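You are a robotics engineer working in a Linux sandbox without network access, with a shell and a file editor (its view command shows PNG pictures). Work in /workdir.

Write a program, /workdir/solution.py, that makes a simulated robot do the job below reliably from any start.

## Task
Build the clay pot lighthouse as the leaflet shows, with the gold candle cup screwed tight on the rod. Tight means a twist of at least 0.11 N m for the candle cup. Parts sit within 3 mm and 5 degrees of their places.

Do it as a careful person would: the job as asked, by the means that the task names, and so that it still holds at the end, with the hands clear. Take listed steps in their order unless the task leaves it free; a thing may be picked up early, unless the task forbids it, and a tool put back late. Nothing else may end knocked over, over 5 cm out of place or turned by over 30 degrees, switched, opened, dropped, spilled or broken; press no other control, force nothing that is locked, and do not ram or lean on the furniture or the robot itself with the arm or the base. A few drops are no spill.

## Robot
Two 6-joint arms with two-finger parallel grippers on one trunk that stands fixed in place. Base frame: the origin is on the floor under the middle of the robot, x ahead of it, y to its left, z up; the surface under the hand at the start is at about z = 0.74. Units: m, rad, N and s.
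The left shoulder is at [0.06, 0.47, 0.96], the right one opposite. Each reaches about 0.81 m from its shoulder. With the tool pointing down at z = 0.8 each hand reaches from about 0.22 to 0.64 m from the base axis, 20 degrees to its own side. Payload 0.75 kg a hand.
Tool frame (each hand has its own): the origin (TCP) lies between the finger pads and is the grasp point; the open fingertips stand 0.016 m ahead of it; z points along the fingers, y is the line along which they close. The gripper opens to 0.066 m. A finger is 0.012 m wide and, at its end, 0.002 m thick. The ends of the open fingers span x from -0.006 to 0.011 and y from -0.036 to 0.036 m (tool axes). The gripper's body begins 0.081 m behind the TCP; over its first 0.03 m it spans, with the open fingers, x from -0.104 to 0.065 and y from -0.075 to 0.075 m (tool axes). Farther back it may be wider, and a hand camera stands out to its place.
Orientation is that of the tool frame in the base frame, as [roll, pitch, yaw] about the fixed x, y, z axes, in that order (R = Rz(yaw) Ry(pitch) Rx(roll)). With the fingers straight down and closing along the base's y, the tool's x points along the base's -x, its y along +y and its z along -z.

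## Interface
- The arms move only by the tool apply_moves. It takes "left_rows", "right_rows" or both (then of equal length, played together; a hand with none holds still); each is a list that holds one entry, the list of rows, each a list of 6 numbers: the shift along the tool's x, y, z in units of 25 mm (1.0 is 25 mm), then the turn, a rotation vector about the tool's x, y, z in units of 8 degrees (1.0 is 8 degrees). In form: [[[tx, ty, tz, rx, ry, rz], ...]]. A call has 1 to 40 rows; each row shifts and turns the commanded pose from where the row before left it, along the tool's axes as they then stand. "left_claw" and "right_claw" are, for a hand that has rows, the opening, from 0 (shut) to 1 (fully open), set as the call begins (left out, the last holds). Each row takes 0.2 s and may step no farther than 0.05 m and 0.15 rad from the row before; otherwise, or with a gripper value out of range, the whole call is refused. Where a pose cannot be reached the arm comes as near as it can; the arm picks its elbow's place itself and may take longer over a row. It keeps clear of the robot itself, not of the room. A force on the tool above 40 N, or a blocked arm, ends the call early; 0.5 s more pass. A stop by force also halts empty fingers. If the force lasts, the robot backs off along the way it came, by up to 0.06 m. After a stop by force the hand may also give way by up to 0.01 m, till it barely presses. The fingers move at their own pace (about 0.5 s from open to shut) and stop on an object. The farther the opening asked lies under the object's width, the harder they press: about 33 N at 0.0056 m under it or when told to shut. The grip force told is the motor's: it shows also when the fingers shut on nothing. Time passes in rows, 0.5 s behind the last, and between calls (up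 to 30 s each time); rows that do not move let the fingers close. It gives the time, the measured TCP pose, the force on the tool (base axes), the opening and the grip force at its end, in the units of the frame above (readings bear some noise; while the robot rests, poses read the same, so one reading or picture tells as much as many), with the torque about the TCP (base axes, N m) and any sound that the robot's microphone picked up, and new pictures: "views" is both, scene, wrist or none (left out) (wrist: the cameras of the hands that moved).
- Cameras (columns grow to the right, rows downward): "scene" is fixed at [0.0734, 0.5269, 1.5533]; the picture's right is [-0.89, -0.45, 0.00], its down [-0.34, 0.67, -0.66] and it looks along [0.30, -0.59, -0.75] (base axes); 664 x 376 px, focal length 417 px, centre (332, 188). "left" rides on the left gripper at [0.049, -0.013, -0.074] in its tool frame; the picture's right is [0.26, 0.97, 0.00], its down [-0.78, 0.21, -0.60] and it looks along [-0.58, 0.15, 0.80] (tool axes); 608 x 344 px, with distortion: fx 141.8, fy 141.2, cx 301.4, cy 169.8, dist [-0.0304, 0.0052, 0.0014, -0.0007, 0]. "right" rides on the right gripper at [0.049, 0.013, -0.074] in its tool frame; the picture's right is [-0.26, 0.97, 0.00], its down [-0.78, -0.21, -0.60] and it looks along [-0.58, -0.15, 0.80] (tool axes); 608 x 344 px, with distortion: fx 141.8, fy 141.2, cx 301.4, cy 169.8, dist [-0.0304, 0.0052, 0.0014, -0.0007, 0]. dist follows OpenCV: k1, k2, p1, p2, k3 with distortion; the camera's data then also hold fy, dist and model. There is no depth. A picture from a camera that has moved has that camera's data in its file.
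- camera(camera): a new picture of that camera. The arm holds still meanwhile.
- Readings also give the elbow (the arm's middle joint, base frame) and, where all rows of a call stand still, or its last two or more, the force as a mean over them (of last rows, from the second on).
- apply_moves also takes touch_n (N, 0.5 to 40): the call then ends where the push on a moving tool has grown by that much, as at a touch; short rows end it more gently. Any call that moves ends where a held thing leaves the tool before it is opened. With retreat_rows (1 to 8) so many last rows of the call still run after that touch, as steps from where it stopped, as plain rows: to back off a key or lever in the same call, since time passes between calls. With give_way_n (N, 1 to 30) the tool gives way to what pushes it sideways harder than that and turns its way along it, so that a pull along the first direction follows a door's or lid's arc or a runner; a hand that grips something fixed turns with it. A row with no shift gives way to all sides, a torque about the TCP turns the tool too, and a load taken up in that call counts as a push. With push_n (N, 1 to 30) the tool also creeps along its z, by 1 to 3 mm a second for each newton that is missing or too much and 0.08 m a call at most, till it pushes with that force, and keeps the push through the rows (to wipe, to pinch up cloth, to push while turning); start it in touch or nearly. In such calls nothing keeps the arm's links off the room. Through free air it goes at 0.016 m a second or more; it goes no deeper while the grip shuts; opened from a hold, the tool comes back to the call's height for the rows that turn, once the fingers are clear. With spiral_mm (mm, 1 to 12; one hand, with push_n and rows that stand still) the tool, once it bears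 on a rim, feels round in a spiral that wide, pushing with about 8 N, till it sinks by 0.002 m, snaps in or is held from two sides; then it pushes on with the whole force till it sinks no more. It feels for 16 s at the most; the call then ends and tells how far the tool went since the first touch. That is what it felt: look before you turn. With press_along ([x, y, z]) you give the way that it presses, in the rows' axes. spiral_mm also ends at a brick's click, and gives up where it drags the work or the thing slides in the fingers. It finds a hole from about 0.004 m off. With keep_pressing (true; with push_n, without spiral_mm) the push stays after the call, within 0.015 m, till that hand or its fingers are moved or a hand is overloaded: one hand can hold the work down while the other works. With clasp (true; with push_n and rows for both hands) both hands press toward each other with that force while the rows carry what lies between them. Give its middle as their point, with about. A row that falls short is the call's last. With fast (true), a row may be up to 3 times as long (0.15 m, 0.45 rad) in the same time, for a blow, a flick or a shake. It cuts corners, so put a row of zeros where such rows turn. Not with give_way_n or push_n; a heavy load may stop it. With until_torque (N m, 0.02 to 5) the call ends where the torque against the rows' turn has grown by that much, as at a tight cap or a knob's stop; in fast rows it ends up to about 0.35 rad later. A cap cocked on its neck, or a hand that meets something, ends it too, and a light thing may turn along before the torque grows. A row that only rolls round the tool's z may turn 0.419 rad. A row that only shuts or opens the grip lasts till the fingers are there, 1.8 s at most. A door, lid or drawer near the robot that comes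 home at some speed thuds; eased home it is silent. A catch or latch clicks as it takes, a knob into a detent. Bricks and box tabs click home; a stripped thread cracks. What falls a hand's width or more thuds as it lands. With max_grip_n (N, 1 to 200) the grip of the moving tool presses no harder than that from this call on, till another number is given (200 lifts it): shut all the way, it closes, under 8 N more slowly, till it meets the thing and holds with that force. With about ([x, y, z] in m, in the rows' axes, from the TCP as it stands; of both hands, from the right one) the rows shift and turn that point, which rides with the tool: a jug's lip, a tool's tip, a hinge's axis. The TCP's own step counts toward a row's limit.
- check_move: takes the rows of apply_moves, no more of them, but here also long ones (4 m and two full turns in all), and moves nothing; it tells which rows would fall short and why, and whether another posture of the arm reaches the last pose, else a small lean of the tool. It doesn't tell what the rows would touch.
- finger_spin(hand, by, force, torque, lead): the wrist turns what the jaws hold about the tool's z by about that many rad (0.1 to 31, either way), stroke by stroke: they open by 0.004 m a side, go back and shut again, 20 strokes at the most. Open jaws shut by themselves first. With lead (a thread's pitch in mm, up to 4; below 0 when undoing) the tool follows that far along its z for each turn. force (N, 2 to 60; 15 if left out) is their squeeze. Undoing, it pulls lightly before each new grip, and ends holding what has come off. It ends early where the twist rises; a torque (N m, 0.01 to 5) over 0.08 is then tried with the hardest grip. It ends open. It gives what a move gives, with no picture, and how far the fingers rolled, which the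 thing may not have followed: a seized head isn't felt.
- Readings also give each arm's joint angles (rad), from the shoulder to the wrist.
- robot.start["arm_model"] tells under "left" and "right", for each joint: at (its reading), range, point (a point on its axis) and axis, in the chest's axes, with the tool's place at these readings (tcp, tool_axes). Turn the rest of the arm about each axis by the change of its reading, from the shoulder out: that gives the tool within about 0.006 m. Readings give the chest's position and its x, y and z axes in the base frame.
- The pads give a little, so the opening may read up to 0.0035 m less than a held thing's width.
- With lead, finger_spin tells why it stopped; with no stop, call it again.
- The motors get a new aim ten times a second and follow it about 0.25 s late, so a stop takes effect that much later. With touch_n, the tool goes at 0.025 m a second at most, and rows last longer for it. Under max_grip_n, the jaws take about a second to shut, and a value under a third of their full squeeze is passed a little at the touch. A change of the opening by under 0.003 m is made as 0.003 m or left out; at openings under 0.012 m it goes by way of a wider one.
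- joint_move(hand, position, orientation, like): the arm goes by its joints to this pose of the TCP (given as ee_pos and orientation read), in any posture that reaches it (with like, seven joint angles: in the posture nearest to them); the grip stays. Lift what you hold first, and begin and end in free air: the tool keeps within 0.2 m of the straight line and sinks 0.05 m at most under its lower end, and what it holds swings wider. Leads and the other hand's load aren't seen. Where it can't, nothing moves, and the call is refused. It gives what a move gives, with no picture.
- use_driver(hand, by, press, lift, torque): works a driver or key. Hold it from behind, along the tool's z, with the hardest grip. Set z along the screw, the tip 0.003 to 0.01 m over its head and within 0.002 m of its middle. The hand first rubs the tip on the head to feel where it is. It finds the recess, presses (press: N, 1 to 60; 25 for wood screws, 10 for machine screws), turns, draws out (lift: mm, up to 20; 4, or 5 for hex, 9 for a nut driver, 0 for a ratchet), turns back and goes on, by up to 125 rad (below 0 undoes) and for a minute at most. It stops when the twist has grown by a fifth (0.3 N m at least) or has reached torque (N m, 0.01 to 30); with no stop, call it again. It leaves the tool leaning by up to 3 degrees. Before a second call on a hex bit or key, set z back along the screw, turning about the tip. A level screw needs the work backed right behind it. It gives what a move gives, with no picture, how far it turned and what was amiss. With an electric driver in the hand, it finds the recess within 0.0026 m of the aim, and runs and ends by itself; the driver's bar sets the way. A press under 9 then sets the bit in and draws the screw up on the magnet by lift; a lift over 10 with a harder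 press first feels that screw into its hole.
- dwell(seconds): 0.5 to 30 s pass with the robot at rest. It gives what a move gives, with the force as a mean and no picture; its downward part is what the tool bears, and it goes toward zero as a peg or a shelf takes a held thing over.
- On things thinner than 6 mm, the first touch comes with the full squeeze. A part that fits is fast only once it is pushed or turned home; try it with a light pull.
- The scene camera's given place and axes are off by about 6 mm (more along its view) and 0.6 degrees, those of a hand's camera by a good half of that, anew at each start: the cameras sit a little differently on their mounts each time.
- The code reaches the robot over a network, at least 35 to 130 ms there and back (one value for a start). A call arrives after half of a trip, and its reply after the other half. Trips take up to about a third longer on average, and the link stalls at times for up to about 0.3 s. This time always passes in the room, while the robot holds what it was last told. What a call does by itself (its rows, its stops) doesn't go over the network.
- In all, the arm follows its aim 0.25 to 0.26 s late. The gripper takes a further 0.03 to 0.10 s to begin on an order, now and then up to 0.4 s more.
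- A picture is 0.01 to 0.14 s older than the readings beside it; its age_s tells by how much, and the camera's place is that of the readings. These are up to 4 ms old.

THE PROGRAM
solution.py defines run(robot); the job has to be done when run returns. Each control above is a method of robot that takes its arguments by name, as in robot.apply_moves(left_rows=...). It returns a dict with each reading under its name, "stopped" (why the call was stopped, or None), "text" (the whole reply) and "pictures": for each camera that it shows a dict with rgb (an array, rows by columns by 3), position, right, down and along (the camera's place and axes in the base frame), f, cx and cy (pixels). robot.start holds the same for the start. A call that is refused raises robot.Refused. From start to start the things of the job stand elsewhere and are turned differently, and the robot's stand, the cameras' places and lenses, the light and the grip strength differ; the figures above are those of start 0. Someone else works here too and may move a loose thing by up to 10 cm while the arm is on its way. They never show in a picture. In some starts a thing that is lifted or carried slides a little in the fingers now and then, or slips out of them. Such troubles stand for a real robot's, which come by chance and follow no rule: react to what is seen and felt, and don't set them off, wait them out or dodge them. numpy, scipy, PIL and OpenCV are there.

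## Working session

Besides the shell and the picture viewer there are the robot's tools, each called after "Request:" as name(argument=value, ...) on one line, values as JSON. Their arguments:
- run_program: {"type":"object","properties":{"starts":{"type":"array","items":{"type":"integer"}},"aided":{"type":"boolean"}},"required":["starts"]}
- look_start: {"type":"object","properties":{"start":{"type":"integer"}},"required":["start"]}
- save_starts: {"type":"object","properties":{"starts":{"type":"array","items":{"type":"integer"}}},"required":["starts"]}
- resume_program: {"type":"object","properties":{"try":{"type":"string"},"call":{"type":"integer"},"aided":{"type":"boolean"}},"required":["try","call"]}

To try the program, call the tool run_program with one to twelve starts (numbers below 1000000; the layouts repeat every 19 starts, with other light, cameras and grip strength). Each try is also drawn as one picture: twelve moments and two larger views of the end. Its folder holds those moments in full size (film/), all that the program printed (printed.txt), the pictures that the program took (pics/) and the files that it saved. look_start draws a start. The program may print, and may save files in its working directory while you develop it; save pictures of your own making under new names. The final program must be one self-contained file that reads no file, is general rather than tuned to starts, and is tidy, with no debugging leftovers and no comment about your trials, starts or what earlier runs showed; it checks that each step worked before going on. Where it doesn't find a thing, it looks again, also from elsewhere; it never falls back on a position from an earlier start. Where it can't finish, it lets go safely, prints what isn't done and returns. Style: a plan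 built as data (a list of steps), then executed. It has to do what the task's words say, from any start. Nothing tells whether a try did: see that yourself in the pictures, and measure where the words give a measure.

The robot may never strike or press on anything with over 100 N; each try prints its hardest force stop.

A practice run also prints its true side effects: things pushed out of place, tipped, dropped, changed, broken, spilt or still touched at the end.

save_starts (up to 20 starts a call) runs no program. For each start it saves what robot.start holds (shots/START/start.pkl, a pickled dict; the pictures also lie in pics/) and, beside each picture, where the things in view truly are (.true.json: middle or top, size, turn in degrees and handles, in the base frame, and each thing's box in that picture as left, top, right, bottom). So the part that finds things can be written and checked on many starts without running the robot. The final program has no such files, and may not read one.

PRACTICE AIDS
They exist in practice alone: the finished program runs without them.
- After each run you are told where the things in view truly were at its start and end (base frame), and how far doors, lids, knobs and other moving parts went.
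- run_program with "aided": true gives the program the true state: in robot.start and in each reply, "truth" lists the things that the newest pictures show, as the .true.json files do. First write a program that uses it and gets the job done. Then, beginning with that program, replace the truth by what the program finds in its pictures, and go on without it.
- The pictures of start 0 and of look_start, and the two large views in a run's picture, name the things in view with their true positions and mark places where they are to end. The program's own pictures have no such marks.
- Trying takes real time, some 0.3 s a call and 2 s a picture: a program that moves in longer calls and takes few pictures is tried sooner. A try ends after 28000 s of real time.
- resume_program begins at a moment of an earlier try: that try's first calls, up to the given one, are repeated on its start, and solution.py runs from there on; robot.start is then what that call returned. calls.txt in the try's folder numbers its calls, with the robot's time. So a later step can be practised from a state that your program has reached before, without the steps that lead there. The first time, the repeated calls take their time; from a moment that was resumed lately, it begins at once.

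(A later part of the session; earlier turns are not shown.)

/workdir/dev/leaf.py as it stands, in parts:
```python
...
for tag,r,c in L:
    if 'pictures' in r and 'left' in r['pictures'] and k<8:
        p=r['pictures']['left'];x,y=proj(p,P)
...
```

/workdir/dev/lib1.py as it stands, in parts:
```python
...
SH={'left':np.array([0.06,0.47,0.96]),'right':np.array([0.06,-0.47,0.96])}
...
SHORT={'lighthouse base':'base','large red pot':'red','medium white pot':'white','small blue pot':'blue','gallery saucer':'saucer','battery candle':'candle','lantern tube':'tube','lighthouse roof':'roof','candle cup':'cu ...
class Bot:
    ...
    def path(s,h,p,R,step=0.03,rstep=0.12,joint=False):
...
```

View /workdir/tmp/v_red.png

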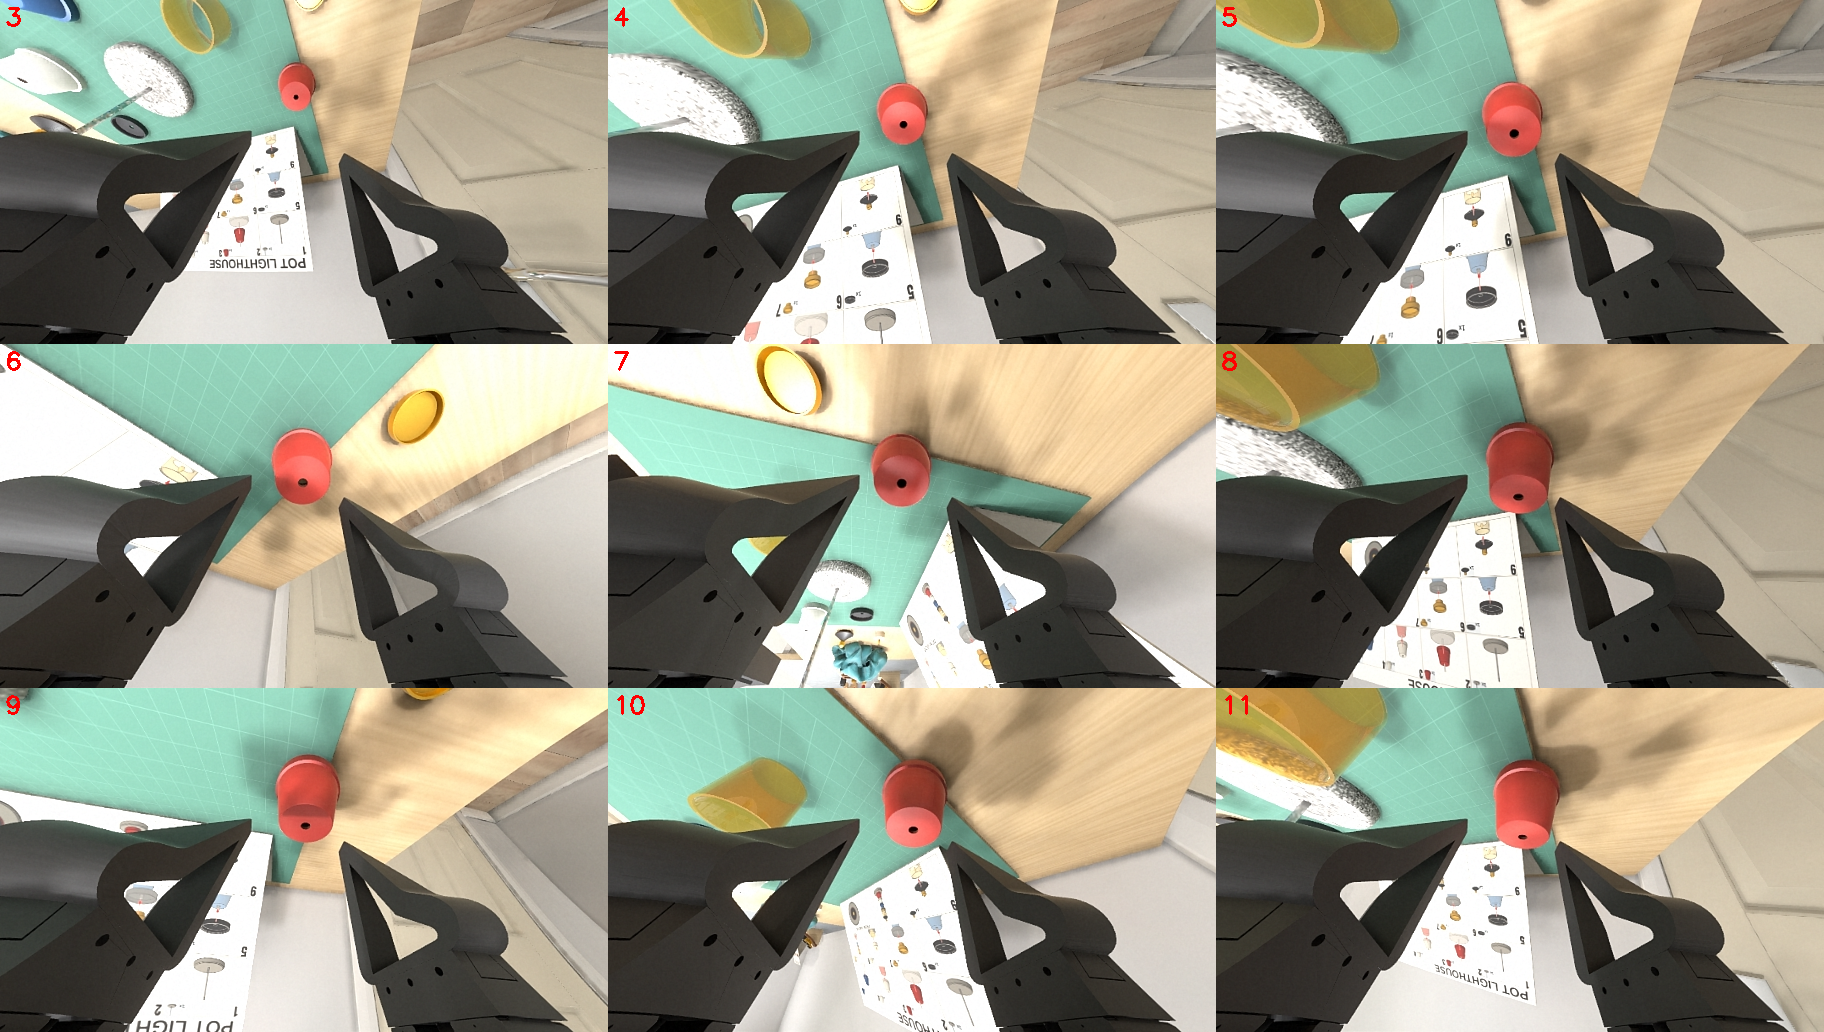

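```bash
cd /workdir; cat > dev/crops.py <<'E'
import pickle, numpy as np, cv2, sys
sys.path.insert(0,'dev')
from lib1 import *
L=pickle.load(open('/workdir/runs/005_start2/log.pkl','rb'))
rows=[]
for n in ['red','white','blue','cup','tube','saucer','roof','candle','base']:
    ims=[]
    for i,(tag,r,c) in enumerate(L):
        if tag==n and r.get('pictures'):
            t=[t for t in r['truth'] if SHORT.get(t['name'])==n][0]
            bx=t.get('box') or [280,100,340,160]
            cx,cy=(bx[0]+bx[2])/2,(bx[1]+bx[3])/2;s=max(bx[2]-bx[0],bx[3]-bx[1])*0.62
            im=list(r['pictures'].values())[0]['rgb'][:,:,::-1]
            k=130/s
            M=np.array([[-k,0,130+k*cx],[0,-k,130+k*cy]])
            im=cv2.warpAffine(im,M,(260,260),flags=cv2.INTER_CUBIC);cv2.putText(im,str(i),(5,20),0,0.6,(0,0,255),2);ims.append(im)
    ims=ims[2:]
    while len(ims)<7: ims.append(ims[0]*0)
    rows.append(np.hstack(ims[:7]))
cv2.imwrite('tmp/c0.png',np.vstack(rows[:5]));cv2.imwrite('tmp/c1.png',np.vstack(rows[5:]))
E
python3 dev/crops.py
```

```text
(no output)
```

View /workdir/tmp/c0.png

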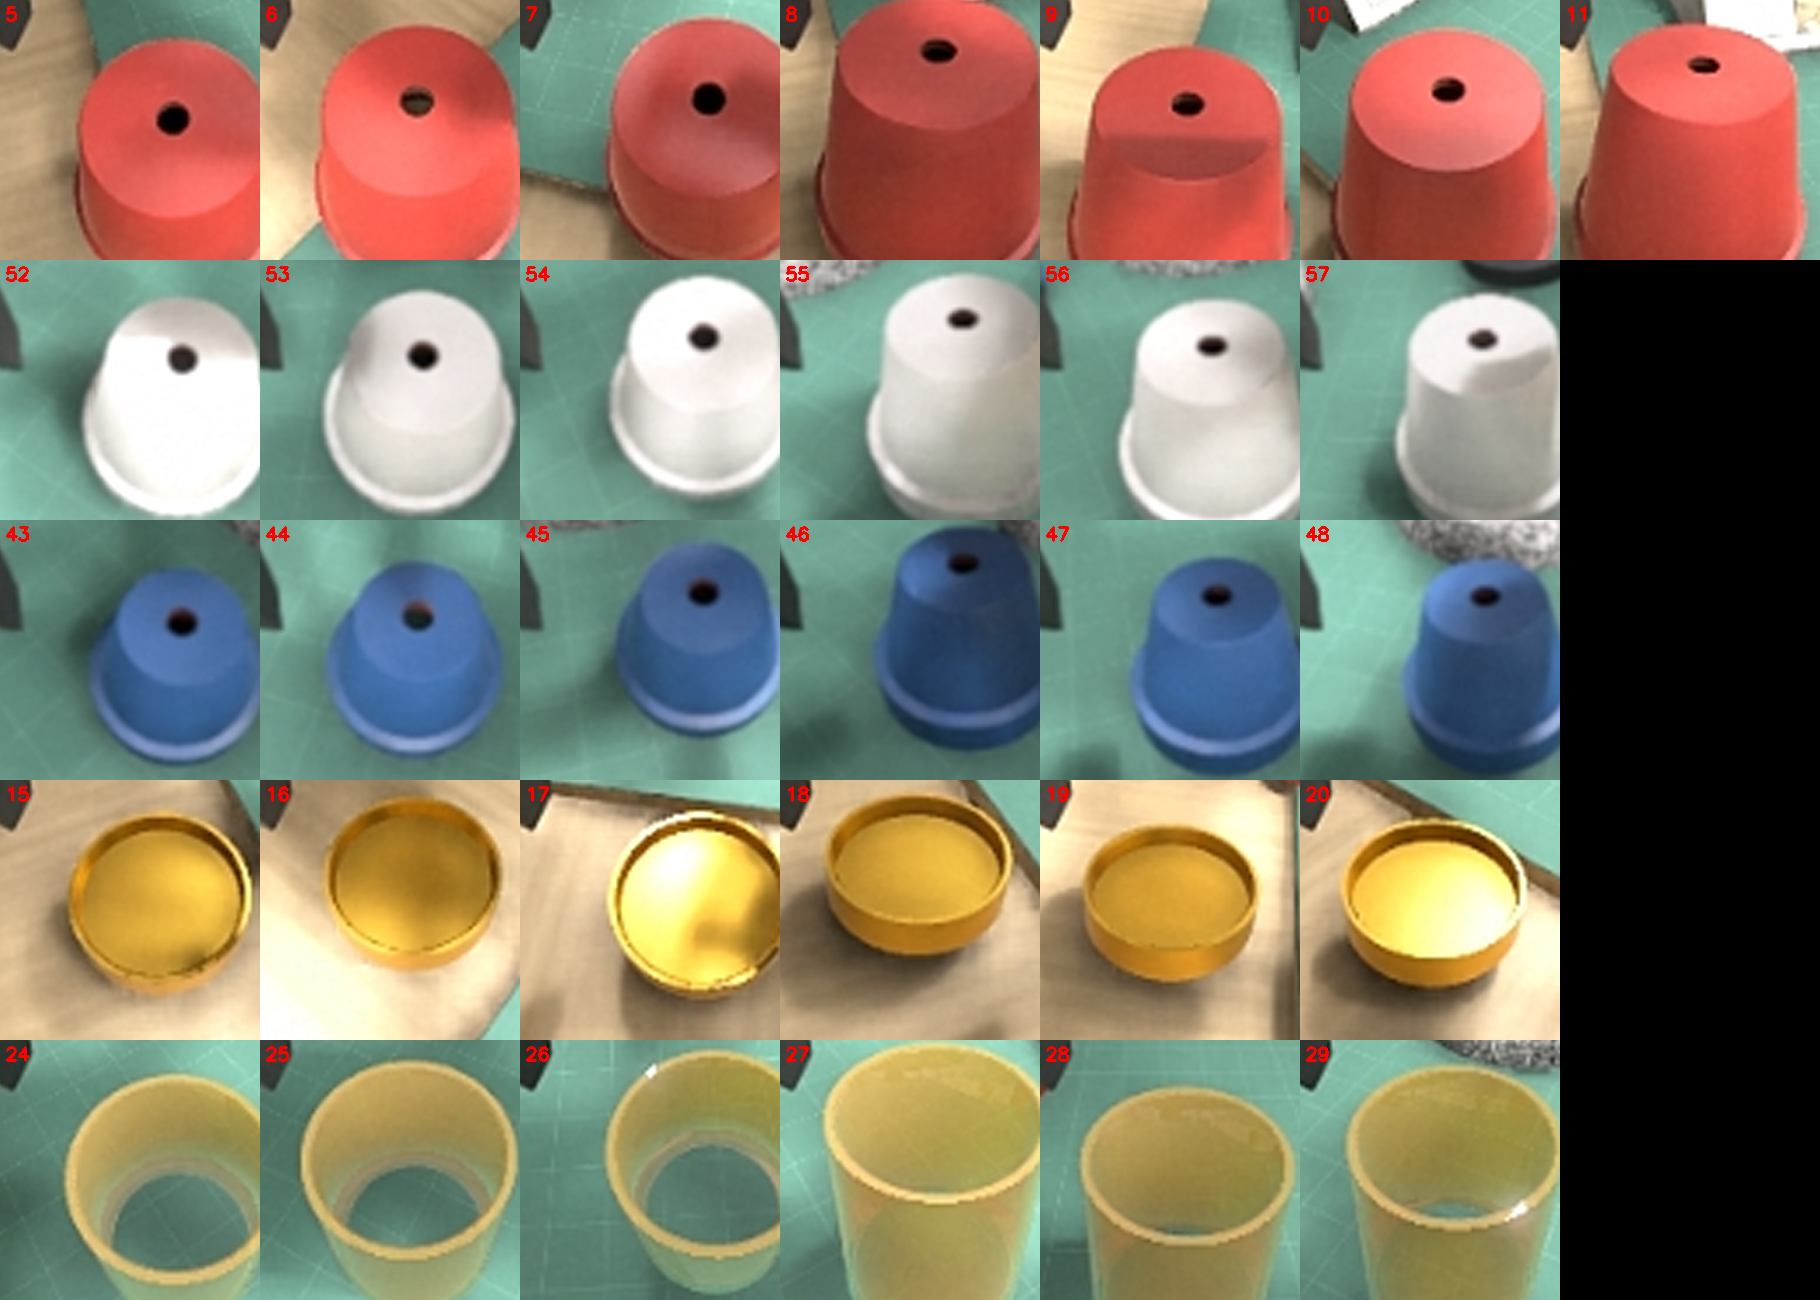

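View /workdir/tmp/c1.png

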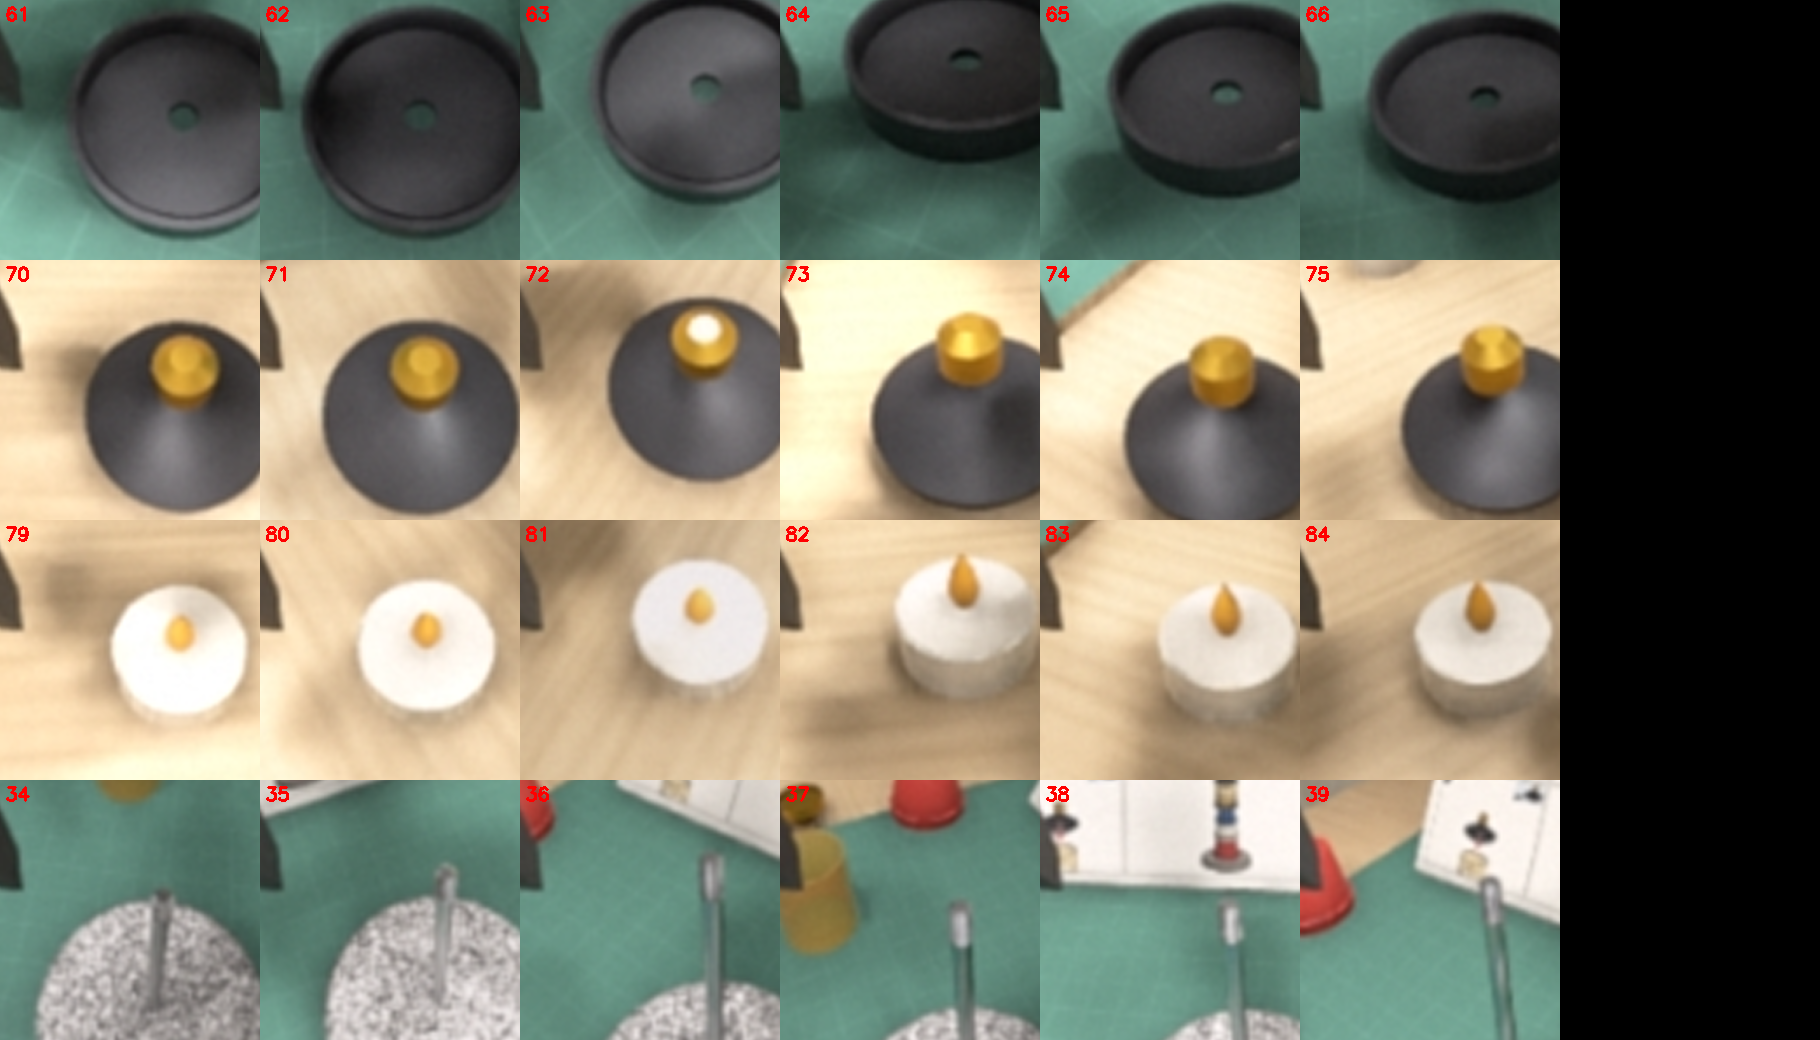

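```bash
cd /workdir; cat > dev/vis0.py <<'E'
import numpy as np, cv2
from scipy.spatial.transform import Rotation as Rot
def rot(w): return Rot.from_rotvec(w).as_matrix()
def unit(v): return v/np.linalg.norm(v,axis=-1,keepdims=True)
def basis(a):
    u=unit(np.cross(a,[0.,1,0] if abs(a[1])<0.9 else [1.,0,0])); return u,np.cross(a,u)
class View:
    def __init__(s,p):
        s.rgb=p['rgb']; s.img=cv2.GaussianBlur(p['rgb'].astype('f4'),(0,0),0.6)
        R=np.array([p['right'],p['down'],p['along']],float).T; U,_,V=np.linalg.svd(R); s.R=U@V
        s.c=np.array(p['position'],float); s.f=np.array([p['f'],p.get('fy',p['f'])]); s.pp=np.array([p['cx'],p['cy']],float)
        s.dist=np.array(p.get('dist',np.zeros(5)),float); s.mask=np.zeros(s.rgb.shape[:2],bool)
        s.R0,s.c0=s.R.copy(),s.c.copy()
    def project(s,P):
        Q=(P-s.c)@s.R; z=np.maximum(Q[...,2],1e-3); x=np.clip(Q[...,0]/z,-3,3);y=np.clip(Q[...,1]/z,-3,3)
        k1,k2,p1,p2,k3=s.dist; r2=x*x+y*y; g=1+r2*(k1+r2*(k2+r2*k3))
        return np.stack([x*g+2*p1*x*y+p2*(r2+2*x*x),y*g+p1*(r2+2*y*y)+2*p2*x*y],-1)*s.f+s.pp
    def rays(s,uv):
        K=np.array([[s.f[0],0,s.pp[0]],[0,s.f[1],s.pp[1]],[0,0,1]])
        xy=cv2.undistortPointsIter(np.asarray(uv,float).reshape(-1,1,2),K,s.dist,None,None,(3,30,1e-6))[:,0]
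        return unit(np.c_[xy,np.ones(len(xy))])@s.R.T
    def free(s,uv,m=2):
        H,W=s.mask.shape; ok=(uv[...,0]>m)&(uv[...,0]<W-1-m)&(uv[...,1]>m)&(uv[...,1]<H-1-m)
        return ok&~s.mask[np.clip(uv[...,1]+.5,0,H-1).astype(int),np.clip(uv[...,0]+.5,0,W-1).astype(int)]
    def sample(s,uv,img=None):
        img=s.img if img is None else img
        sh=uv.shape[:-1]; m=uv.reshape(sh[0],-1,2).astype('f4')
        return cv2.remap(img,m[...,0],m[...,1],cv2.INTER_LINEAR,borderMode=cv2.BORDER_REPLICATE).reshape(*sh,-1)
def hits(prof,pos,axis,P,eye,eps=4e-4):
    """whether the lines from P to eye meet the surface of revolution"""
    D=eye-P; Ln=np.linalg.norm(D,axis=1); D=D/Ln[:,None]; O=P-pos
    oz=O@axis;dz=D@axis; oo=(O*O).sum(1)-oz*oz; od=(O*D).sum(1)-oz*dz; dd=1-dz*dz
    out=np.zeros(len(P),bool)
    for (r0,z0),(r1,z1) in zip(prof[:-1],prof[1:]):
        if abs(z1-z0)<1e-5:
            t=(z0-oz)/np.where(abs(dz)<1e-9,1e-9,dz); rr=oo+2*t*od+t*t*dd
            out|=(t>eps)&(t<Ln)&(rr>min(r0,r1)**2)&(rr<max(r0,r1)**2)
        else:
            k=(r1-r0)/(z1-z0); a=r0+k*(oz-z0); A=dd-(k*dz)**2; B=od-a*k*dz; C=oo-a*a; disc=B*B-A*C
            sq=np.sqrt(np.maximum(disc,0)); A=np.where(abs(A)<1e-9,1e-9,A)
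            for t in((-B-sq)/A,(-B+sq)/A):
                z=oz+t*dz; out|=(disc>1e-9*abs(A))&(t>eps)&(t<Ln)&(z>min(z0,z1))&(z<max(z0,z1))
    return out
def outline(prof,pos,axis,view,gap=2.0):
    """points, tangents and (vertex a, vertex b, share, radial) of circles and side lines"""
    e=view.c-pos; ez=e@axis; er=e-ez*axis; d=np.linalg.norm(er); u=er/d if d>1e-6 else basis(axis)[0]; v=np.cross(axis,u)
    step=gap*np.linalg.norm(e)/view.f[0]
    P=[];T=[];I=[];Rd=[]
    for i,(r,z) in enumerate(prof):
        if r<1e-4 or (i==len(prof)-1 and (r,z)==tuple(prof[0])): continue
        n=int(np.clip(2*np.pi*r/step,8,160)); a=(np.arange(n)+.5)*2*np.pi/n
        rad=np.cos(a)[:,None]*u+np.sin(a)[:,None]*v
        P.append(pos+z*axis+r*rad);T.append(np.cross(axis,rad));I.append(np.tile([i,i,0.],(n,1)));Rd.append(rad)
    for i,((r0,z0),(r1,z1)) in enumerate(zip(prof[:-1],prof[1:])):
        if z1-z0<1e-3: continue
        k=(r1-r0)/(z1-z0); c=(r0+k*(ez-z0))/max(d,1e-6)
        if abs(c)>=0.98: continue
        n=int(np.clip((z1-z0)*d/np.linalg.norm(e)/step,1,60)); t=(np.arange(n)+.5)/n
        for sg in(1,-1):
            rad=c*u+sg*np.sqrt(1-c*c)*v
            P.append(pos+(z0+t*(z1-z0))[:,None]*axis+(r0+t*(r1-r0))[:,None]*rad);T.append(np.tile(unit(axis+k*rad),(n,1)))
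            I.append(np.c_[np.full(n,i),np.full(n,i+1),t]);Rd.append(np.tile(rad,(n,1)))
    P,T,I,Rd=map(np.vstack,(P,T,I,Rd))
    ok=~hits(prof,pos,axis,P,view.c)
    return P[ok],T[ok],I[ok],Rd[ok]
def normals(view,P,T):
    uv=view.project(P); t=unit(view.project(P+1e-4*T)-uv+1e-12); n=np.c_[-t[:,1],t[:,0]]
    G=np.stack([((view.project(P+1e-5*e)-uv)*n).sum(1)/1e-5 for e in np.eye(3)],1)
    return uv,n,G
def find_edges(view,uv,n,reach):
    s=np.arange(-reach-1,reach+1.01,0.5); t=np.c_[n[:,1],-n[:,0]]
    pts=uv[:,None,None]+s[None,:,None,None]*n[:,None,None]+np.array([-1,0,1.])[None,None,:,None]*t[:,None,None]
    col=view.sample(pts).mean(2)
    g=np.linalg.norm(col[:,2:]-col[:,:-2],axis=2); s=s[1:-1]
    peak=(g[:,1:-1]>=g[:,:-2])&(g[:,1:-1]>g[:,2:])
    sc=np.where(peak,np.sqrt(g[:,1:-1])*np.exp(-0.5*(s[1:-1]/(0.6*reach))**2),0); j=sc.argmax(1)+1; k=np.arange(len(uv))
    a,b,c=g[k,j-1],g[k,j],g[k,j+1]
    off=s[j]+0.25*(a-c)/np.minimum(a-2*b+c,-1e-6)
    return off,np.where(sc.max(1)>0,b,0)
E
cat > dev/prof0.py <<'E'
import numpy as np
def pot(R,H,rh,rb,rt): return [(0.,0.),(R,0),(R,rh),(rb,rh),(rt,H),(4.,H),(4,H-3),(0,H-3)]
PROF={'red':pot(32.3,56,10,29.5,23),'white':pot(28.8,48,9,26,19),'blue':pot(25.3,40,8,22.5,16),
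'saucer':[(4,0),(30,0),(30,12),(27.5,12),(27.5,3),(4,3),(4,0)],
'cup':[(0,0),(12,0),(12,12),(21.5,13),(21.5,23),(19.5,23),(19.5,16),(0,16)],
'candle':[(0,0),(19,0),(19,16),(0,16)],
'tube':[(23.5,0),(25.5,0),(25.5,61),(23.5,61),(23.5,0)],
'roof':[(0,0),(22,0),(22,5),(30,5),(30,7),(5,27),(8,28),(8,38),(4,42),(0,42)],
'base':[(0,0),(60,0),(60,20),(3,20),(3,161.5),(0,161.5)]}
PROF={k:np.array(v,float)/1e3 for k,v in PROF.items()}
E
cat > dev/cal0.py <<'E'
import sys; sys.path.insert(0,'/workdir/dev')
from lib1 import *
from vis0 import *
from prof0 import PROF
L=pickle.load(open('/workdir/runs/005_start2/log.pkl','rb'))
T={}
for tag,r,c in L:
    for t in r.get('truth',[]):
        if t['name'] in SHORT: T[SHORT[t['name']]]=t
POS={n:np.array([*T[n]['centre'][:2],T[n]['foot_top_z'][0]]) for n in PROF}
Z=np.array([0,0,1.])
V=[]
for i,(tag,r,c) in enumerate(L):
    if tag in PROF and r.get('pictures'):
        h=list(r['pictures'])[0]; v=View(r['pictures'][h]); v.h=h;v.i=i;v.r=r;v.tag=tag;V.append(v)
for h in SH:
    st=np.array([v.rgb.max(2) for v in V if v.h==h]); m=np.percentile(st,80,axis=0)<135; m[:120]=False
    m=cv2.dilate(m.astype('u1'),np.ones((7,7)))>0
    for v in V:
        if v.h==h: v.mask=m
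def gather(v,names=PROF,gap=2.5):
    out=[]
    for n in names:
        q=(POS[n]-v.c)@v.R
        if q[2]<0.25*np.linalg.norm(q): continue
        P,Tn,I,Rd=outline(PROF[n],POS[n],Z,v,gap)
        ok=v.free(v.project(P))
        for m in PROF:
            if m!=n and ok.any(): ok&=~hits(PROF[m],POS[m],Z,P,v.c)
        if ok.sum()>3: out.append((n,P[ok],Tn[ok],I[ok],Rd[ok]))
    return out
def draw(v,k=2):
    im=cv2.resize(v.rgb[:,:,::-1],None,fx=k,fy=k,interpolation=cv2.INTER_CUBIC)
    for n,P,*_ in gather(v):
        for p in (v.project(P)+.5)*k-.5: cv2.circle(im,(int(round(p[0])),int(round(p[1]))),0 if k<3 else 1,(255,0,255),-1)
    return im
def coarse(v):
    g=gather(v);P=np.vstack([x[1] for x in g]);Tn=np.vstack([x[2] for x in g]);uv,n,G=normals(v,P,Tn)
    w=np.concatenate([np.full(len(x[1]),3. if x[0]==v.tag else 0.5) for x in g])
    b=cv2.GaussianBlur(v.img,(0,0),1.5);gx=cv2.Sobel(b,-1,1,0)/8;gy=cv2.Sobel(b,-1,0,1)/8;GG=np.dstack([gx,gy]);GG[v.mask]=0
    def score(R,c):
        o=v.R,v.c;v.R,v.c=R,c;u=v.project(P);v.R,v.c=o
        s=v.sample(u[None],GG)[0];a=np.linalg.norm(s[:,:3]*n[:,:1]+s[:,3:]*n[:,1:],axis=1);t=np.linalg.norm(s[:,:3]*n[:,1:]-s[:,3:]*n[:,:1],axis=1)
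        return (w*(a-t)/(a+t+6)).sum()
    best=(-1e9,)
    rg=np.radians(np.arange(-7,7.1,0.7))
    for a in rg:
        for b_ in rg:
            for c_ in np.radians([-4,-2,0,2,4]):
                R=v.R@rot([a,b_,c_]);s=score(R,v.c)
                if s>best[0]:best=(s,R)
    v.R=best[1]
def refine(v,reaches=(6,5,4,3,3,2,2)):
    for reach in reaches:
        g=gather(v);P=np.vstack([x[1] for x in g]);Tn=np.vstack([x[2] for x in g]);uv,n,G=normals(v,P,Tn)
        off,st=find_edges(v,uv,n,reach);J=-np.c_[G,np.cross(P-v.c,G)];x=np.zeros(6)
        for it in range(5):
            w=st/(st+15)/(1+((off-J@x)/(reach/4))**2)
            x=np.linalg.solve(J.T@(J*w[:,None])+np.diag([1e4]*3+[100]*3),J.T@(w*off))
        v.c=v.c+x[:3];v.R=rot(x[3:])@v.R
    return np.median(abs(off-J@x))
if __name__=='__main__':
    for v in V:
        coarse(v);e=refine(v)
        p,R=np.array(v.r[v.h+'_ee_pos']),Rot.from_euler('xyz',v.r[v.h+'_orientation']).as_matrix()
        dR=v.R@v.R0.T
        print(v.i,v.h,v.tag,'res %.2f'%e,'dcam',np.round((v.c-v.c0)*1e3,1),'dtcp',np.round((v.c+dR@(p-v.c0)-p)*1e3,1),'rot(tool)',np.round(np.degrees(R.T@Rot.from_matrix(dR).as_rotvec()),1))
    pickle.dump([(v.c,v.R) for v in V],open('/workdir/tmp/cams.pkl','wb'))
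    cv2.imwrite('/workdir/tmp/o.png',np.vstack([draw(V[i]) for i in(0,30)]))
E
time python3 dev/cal0.py | awk 'NR%2==1'
```

```text
3 left red res 0.59 dcam [ 1.7 -0.8 -1.3] dtcp [ 3.1  2.  -0.8] rot(tool) [-3.1  0.3  1. ]
5 left red res 0.47 dcam [-4.8 -1.2  0.2] dtcp [-0.8  2.2  2.4] rot(tool) [-4.1 -1.3  0.3]
7 left red res 0.60 dcam [ 0.9 -0.9  3.2] dtcp [3.1 1.1 2.3] rot(tool) [-2.5  1.8  1.3]
9 left red res 0.28 dcam [-6.8 -4.  -1.5] dtcp [-3.6 -4.3  3.1] rot(tool) [-1.9 -3.1  2.9]
11 left red res 0.40 dcam [-2.7 -3.2 -0.7] dtcp [-3.5 -5.6 -0.2] rot(tool) [-0.5 -0.   3.7]
14 left cup res 0.29 dcam [-1.4  1.  -1.6] dtcp [ 0.8  1.7 -0.3] rot(tool) [-2.9 -0.8  2.3]
16 left cup res 0.49 dcam [-6.4 -3.4 -2.7] dtcp [-2.6 -1.8  0.1] rot(tool) [-1.5 -2.8  2.5]
18 left cup res 0.43 dcam [-1.3 -0.7 -2.6] dtcp [-1.9 -4.4 -1.4] rot(tool) [ 0.7 -0.9  3. ]
20 left cup res 0.37 dcam [-0.9 -3.2 -1.4] dtcp [-2.6 -3.4 -2.5] rot(tool) [-0.9  1.3  3.4]
23 left tube res 0.43 dcam [-0.9 -0.9 -0.2] dtcp [2.3 1.  1.1] rot(tool) [-3.8 -0.3  1.4]
25 left tube res 0.35 dcam [-5.9 -1.6 -1.1] dtcp [-1.8 -0.7  1.8] rot(tool) [-1.1 -3.1  1.6]
27 left tube res 0.34 dcam [-1.6 -2.4 -0.7] dtcp [-1.3 -3.1  0.3] rot(tool) [-1.9 -0.3  3.2]
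29 left tube res 0.37 dcam [ 0.4 -2.6 -0.1] dtcp [-0.6 -1.7 -1.7] rot(tool) [-1.4  1.7  3.1]
33 right base res 0.54 dcam [-13.3  -1.1   4.8] dtcp [-10.9   0.2   6.7] rot(tool) [ 1.4 -1.9 -1. ]
35 right base res 0.50 dcam [-11.4   8.1   3.7] dtcp [-8.5  9.   5.3] rot(tool) [-0.5 -1.9 -1. ]
37 right base res 0.56 dcam [-8.7 -1.2 10.2] dtcp [-7.8 -1.7 10. ] rot(tool) [ 2.3  0.7 -2.3]
39 right base res 0.56 dcam [-12.6  -0.1   4.3] dtcp [-12.4   1.4   6.9] rot(tool) [ 1.5 -1.5 -3.1]
42 right blue res 0.75 dcam [-7.3 -4.6  0.5] dtcp [-7.3 -1.8  1.9] rot(tool) [-0.2 -1.7 -1.4]
44 right blue res 0.74 dcam [ 4.9 -0.   6. ] dtcp [ 0.8 -2.4  5.2] rot(tool) [-2.5  0.3 -1.8]
46 right blue res 1.01 dcam [-0.  -2.1  4.6] dtcp [-5.1  0.6  3.1] rot(tool) [-3.5  0.9 -1.5]
48 right blue res 0.86 dcam [-1.2 -3.7  3.4] dtcp [-6.5  2.7 -0.1] rot(tool) [-4.4  2.4 -3. ]
51 right white res 0.57 dcam [-13.1  -2.6   2. ] dtcp [-10.4  -0.6   4.4] rot(tool) [ 1.4 -2.5 -1.5]
53 right white res 0.47 dcam [-3.6 -5.   5.4] dtcp [-2.8 -4.8  5.6] rot(tool) [ 1.8  0.3 -1.8]
55 right white res 0.55 dcam [-11.7  -3.6   0.6] dtcp [-10.9  -1.    3.5] rot(tool) [ 0.4 -2.2 -2. ]
57 right white res 0.81 dcam [-8.7  1.8  3.7] dtcp [-9.6  5.4  2.8] rot(tool) [-1.7  0.5 -1.9]
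60 right saucer res 0.71 dcam [-10.1  -0.4   3.2] dtcp [-8.2  0.5  4.6] rot(tool) [ 1.3 -1.4 -1.5]
62 right saucer res 0.52 dcam [-4.3 -4.8  4.5] dtcp [-3.2 -4.5  4.9] rot(tool) [ 2.   0.1 -1.7]
64 right saucer res 0.79 dcam [5.1 1.3 4.3] dtcp [1.2 4.1 1.4] rot(tool) [-2.5  2.2 -1.7]
66 right saucer res 0.87 dcam [2.  2.3 1.4] dtcp [ 0.7  5.  -0.6] rot(tool) [-1.7  1.5 -0.8]
69 right roof res 0.37 dcam [-9.6  4.5  5.7] dtcp [-7.8  4.3  7. ] rot(tool) [ 1.5 -1.1 -1.4]
71 right roof res 0.46 dcam [-7.7 -4.1  5.5] dtcp [-6.2 -4.3  6. ] rot(tool) [ 2.3  0.1 -1.6]
73 right roof res 0.52 dcam [-11.6   2.3   3.1] dtcp [-10.1   3.8   5.2] rot(tool) [ 0.4 -1.6 -1.9]
75 right roof res 0.45 dcam [-10.9   9.2   4.1] dtcp [-9.  11.2  5.3] rot(tool) [-0.7 -1.  -1.8]
78 right candle res 0.34 dcam [-11.3   2.7   4.8] dtcp [-8.5  2.8  6.8] rot(tool) [ 1.2 -2.  -1.3]
80 right candle res 0.46 dcam [-11.5  -2.4   7.2] dtcp [-8.1 -3.8  7.9] rot(tool) [ 3.8  0.3 -1.3]
82 right candle res 0.40 dcam [-12.    4.6   4.7] dtcp [-10.4   4.6   6.8] rot(tool) [ 1.2 -1.4 -1.6]
84 right candle res 0.38 dcam [-14.1   1.6  -1.7] dtcp [-7.9  7.8  2. ] rot(tool) [-2.2 -3.  -5.8]
real	0m23.271s
user	0m23.023s
sys	0m0.359s
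```

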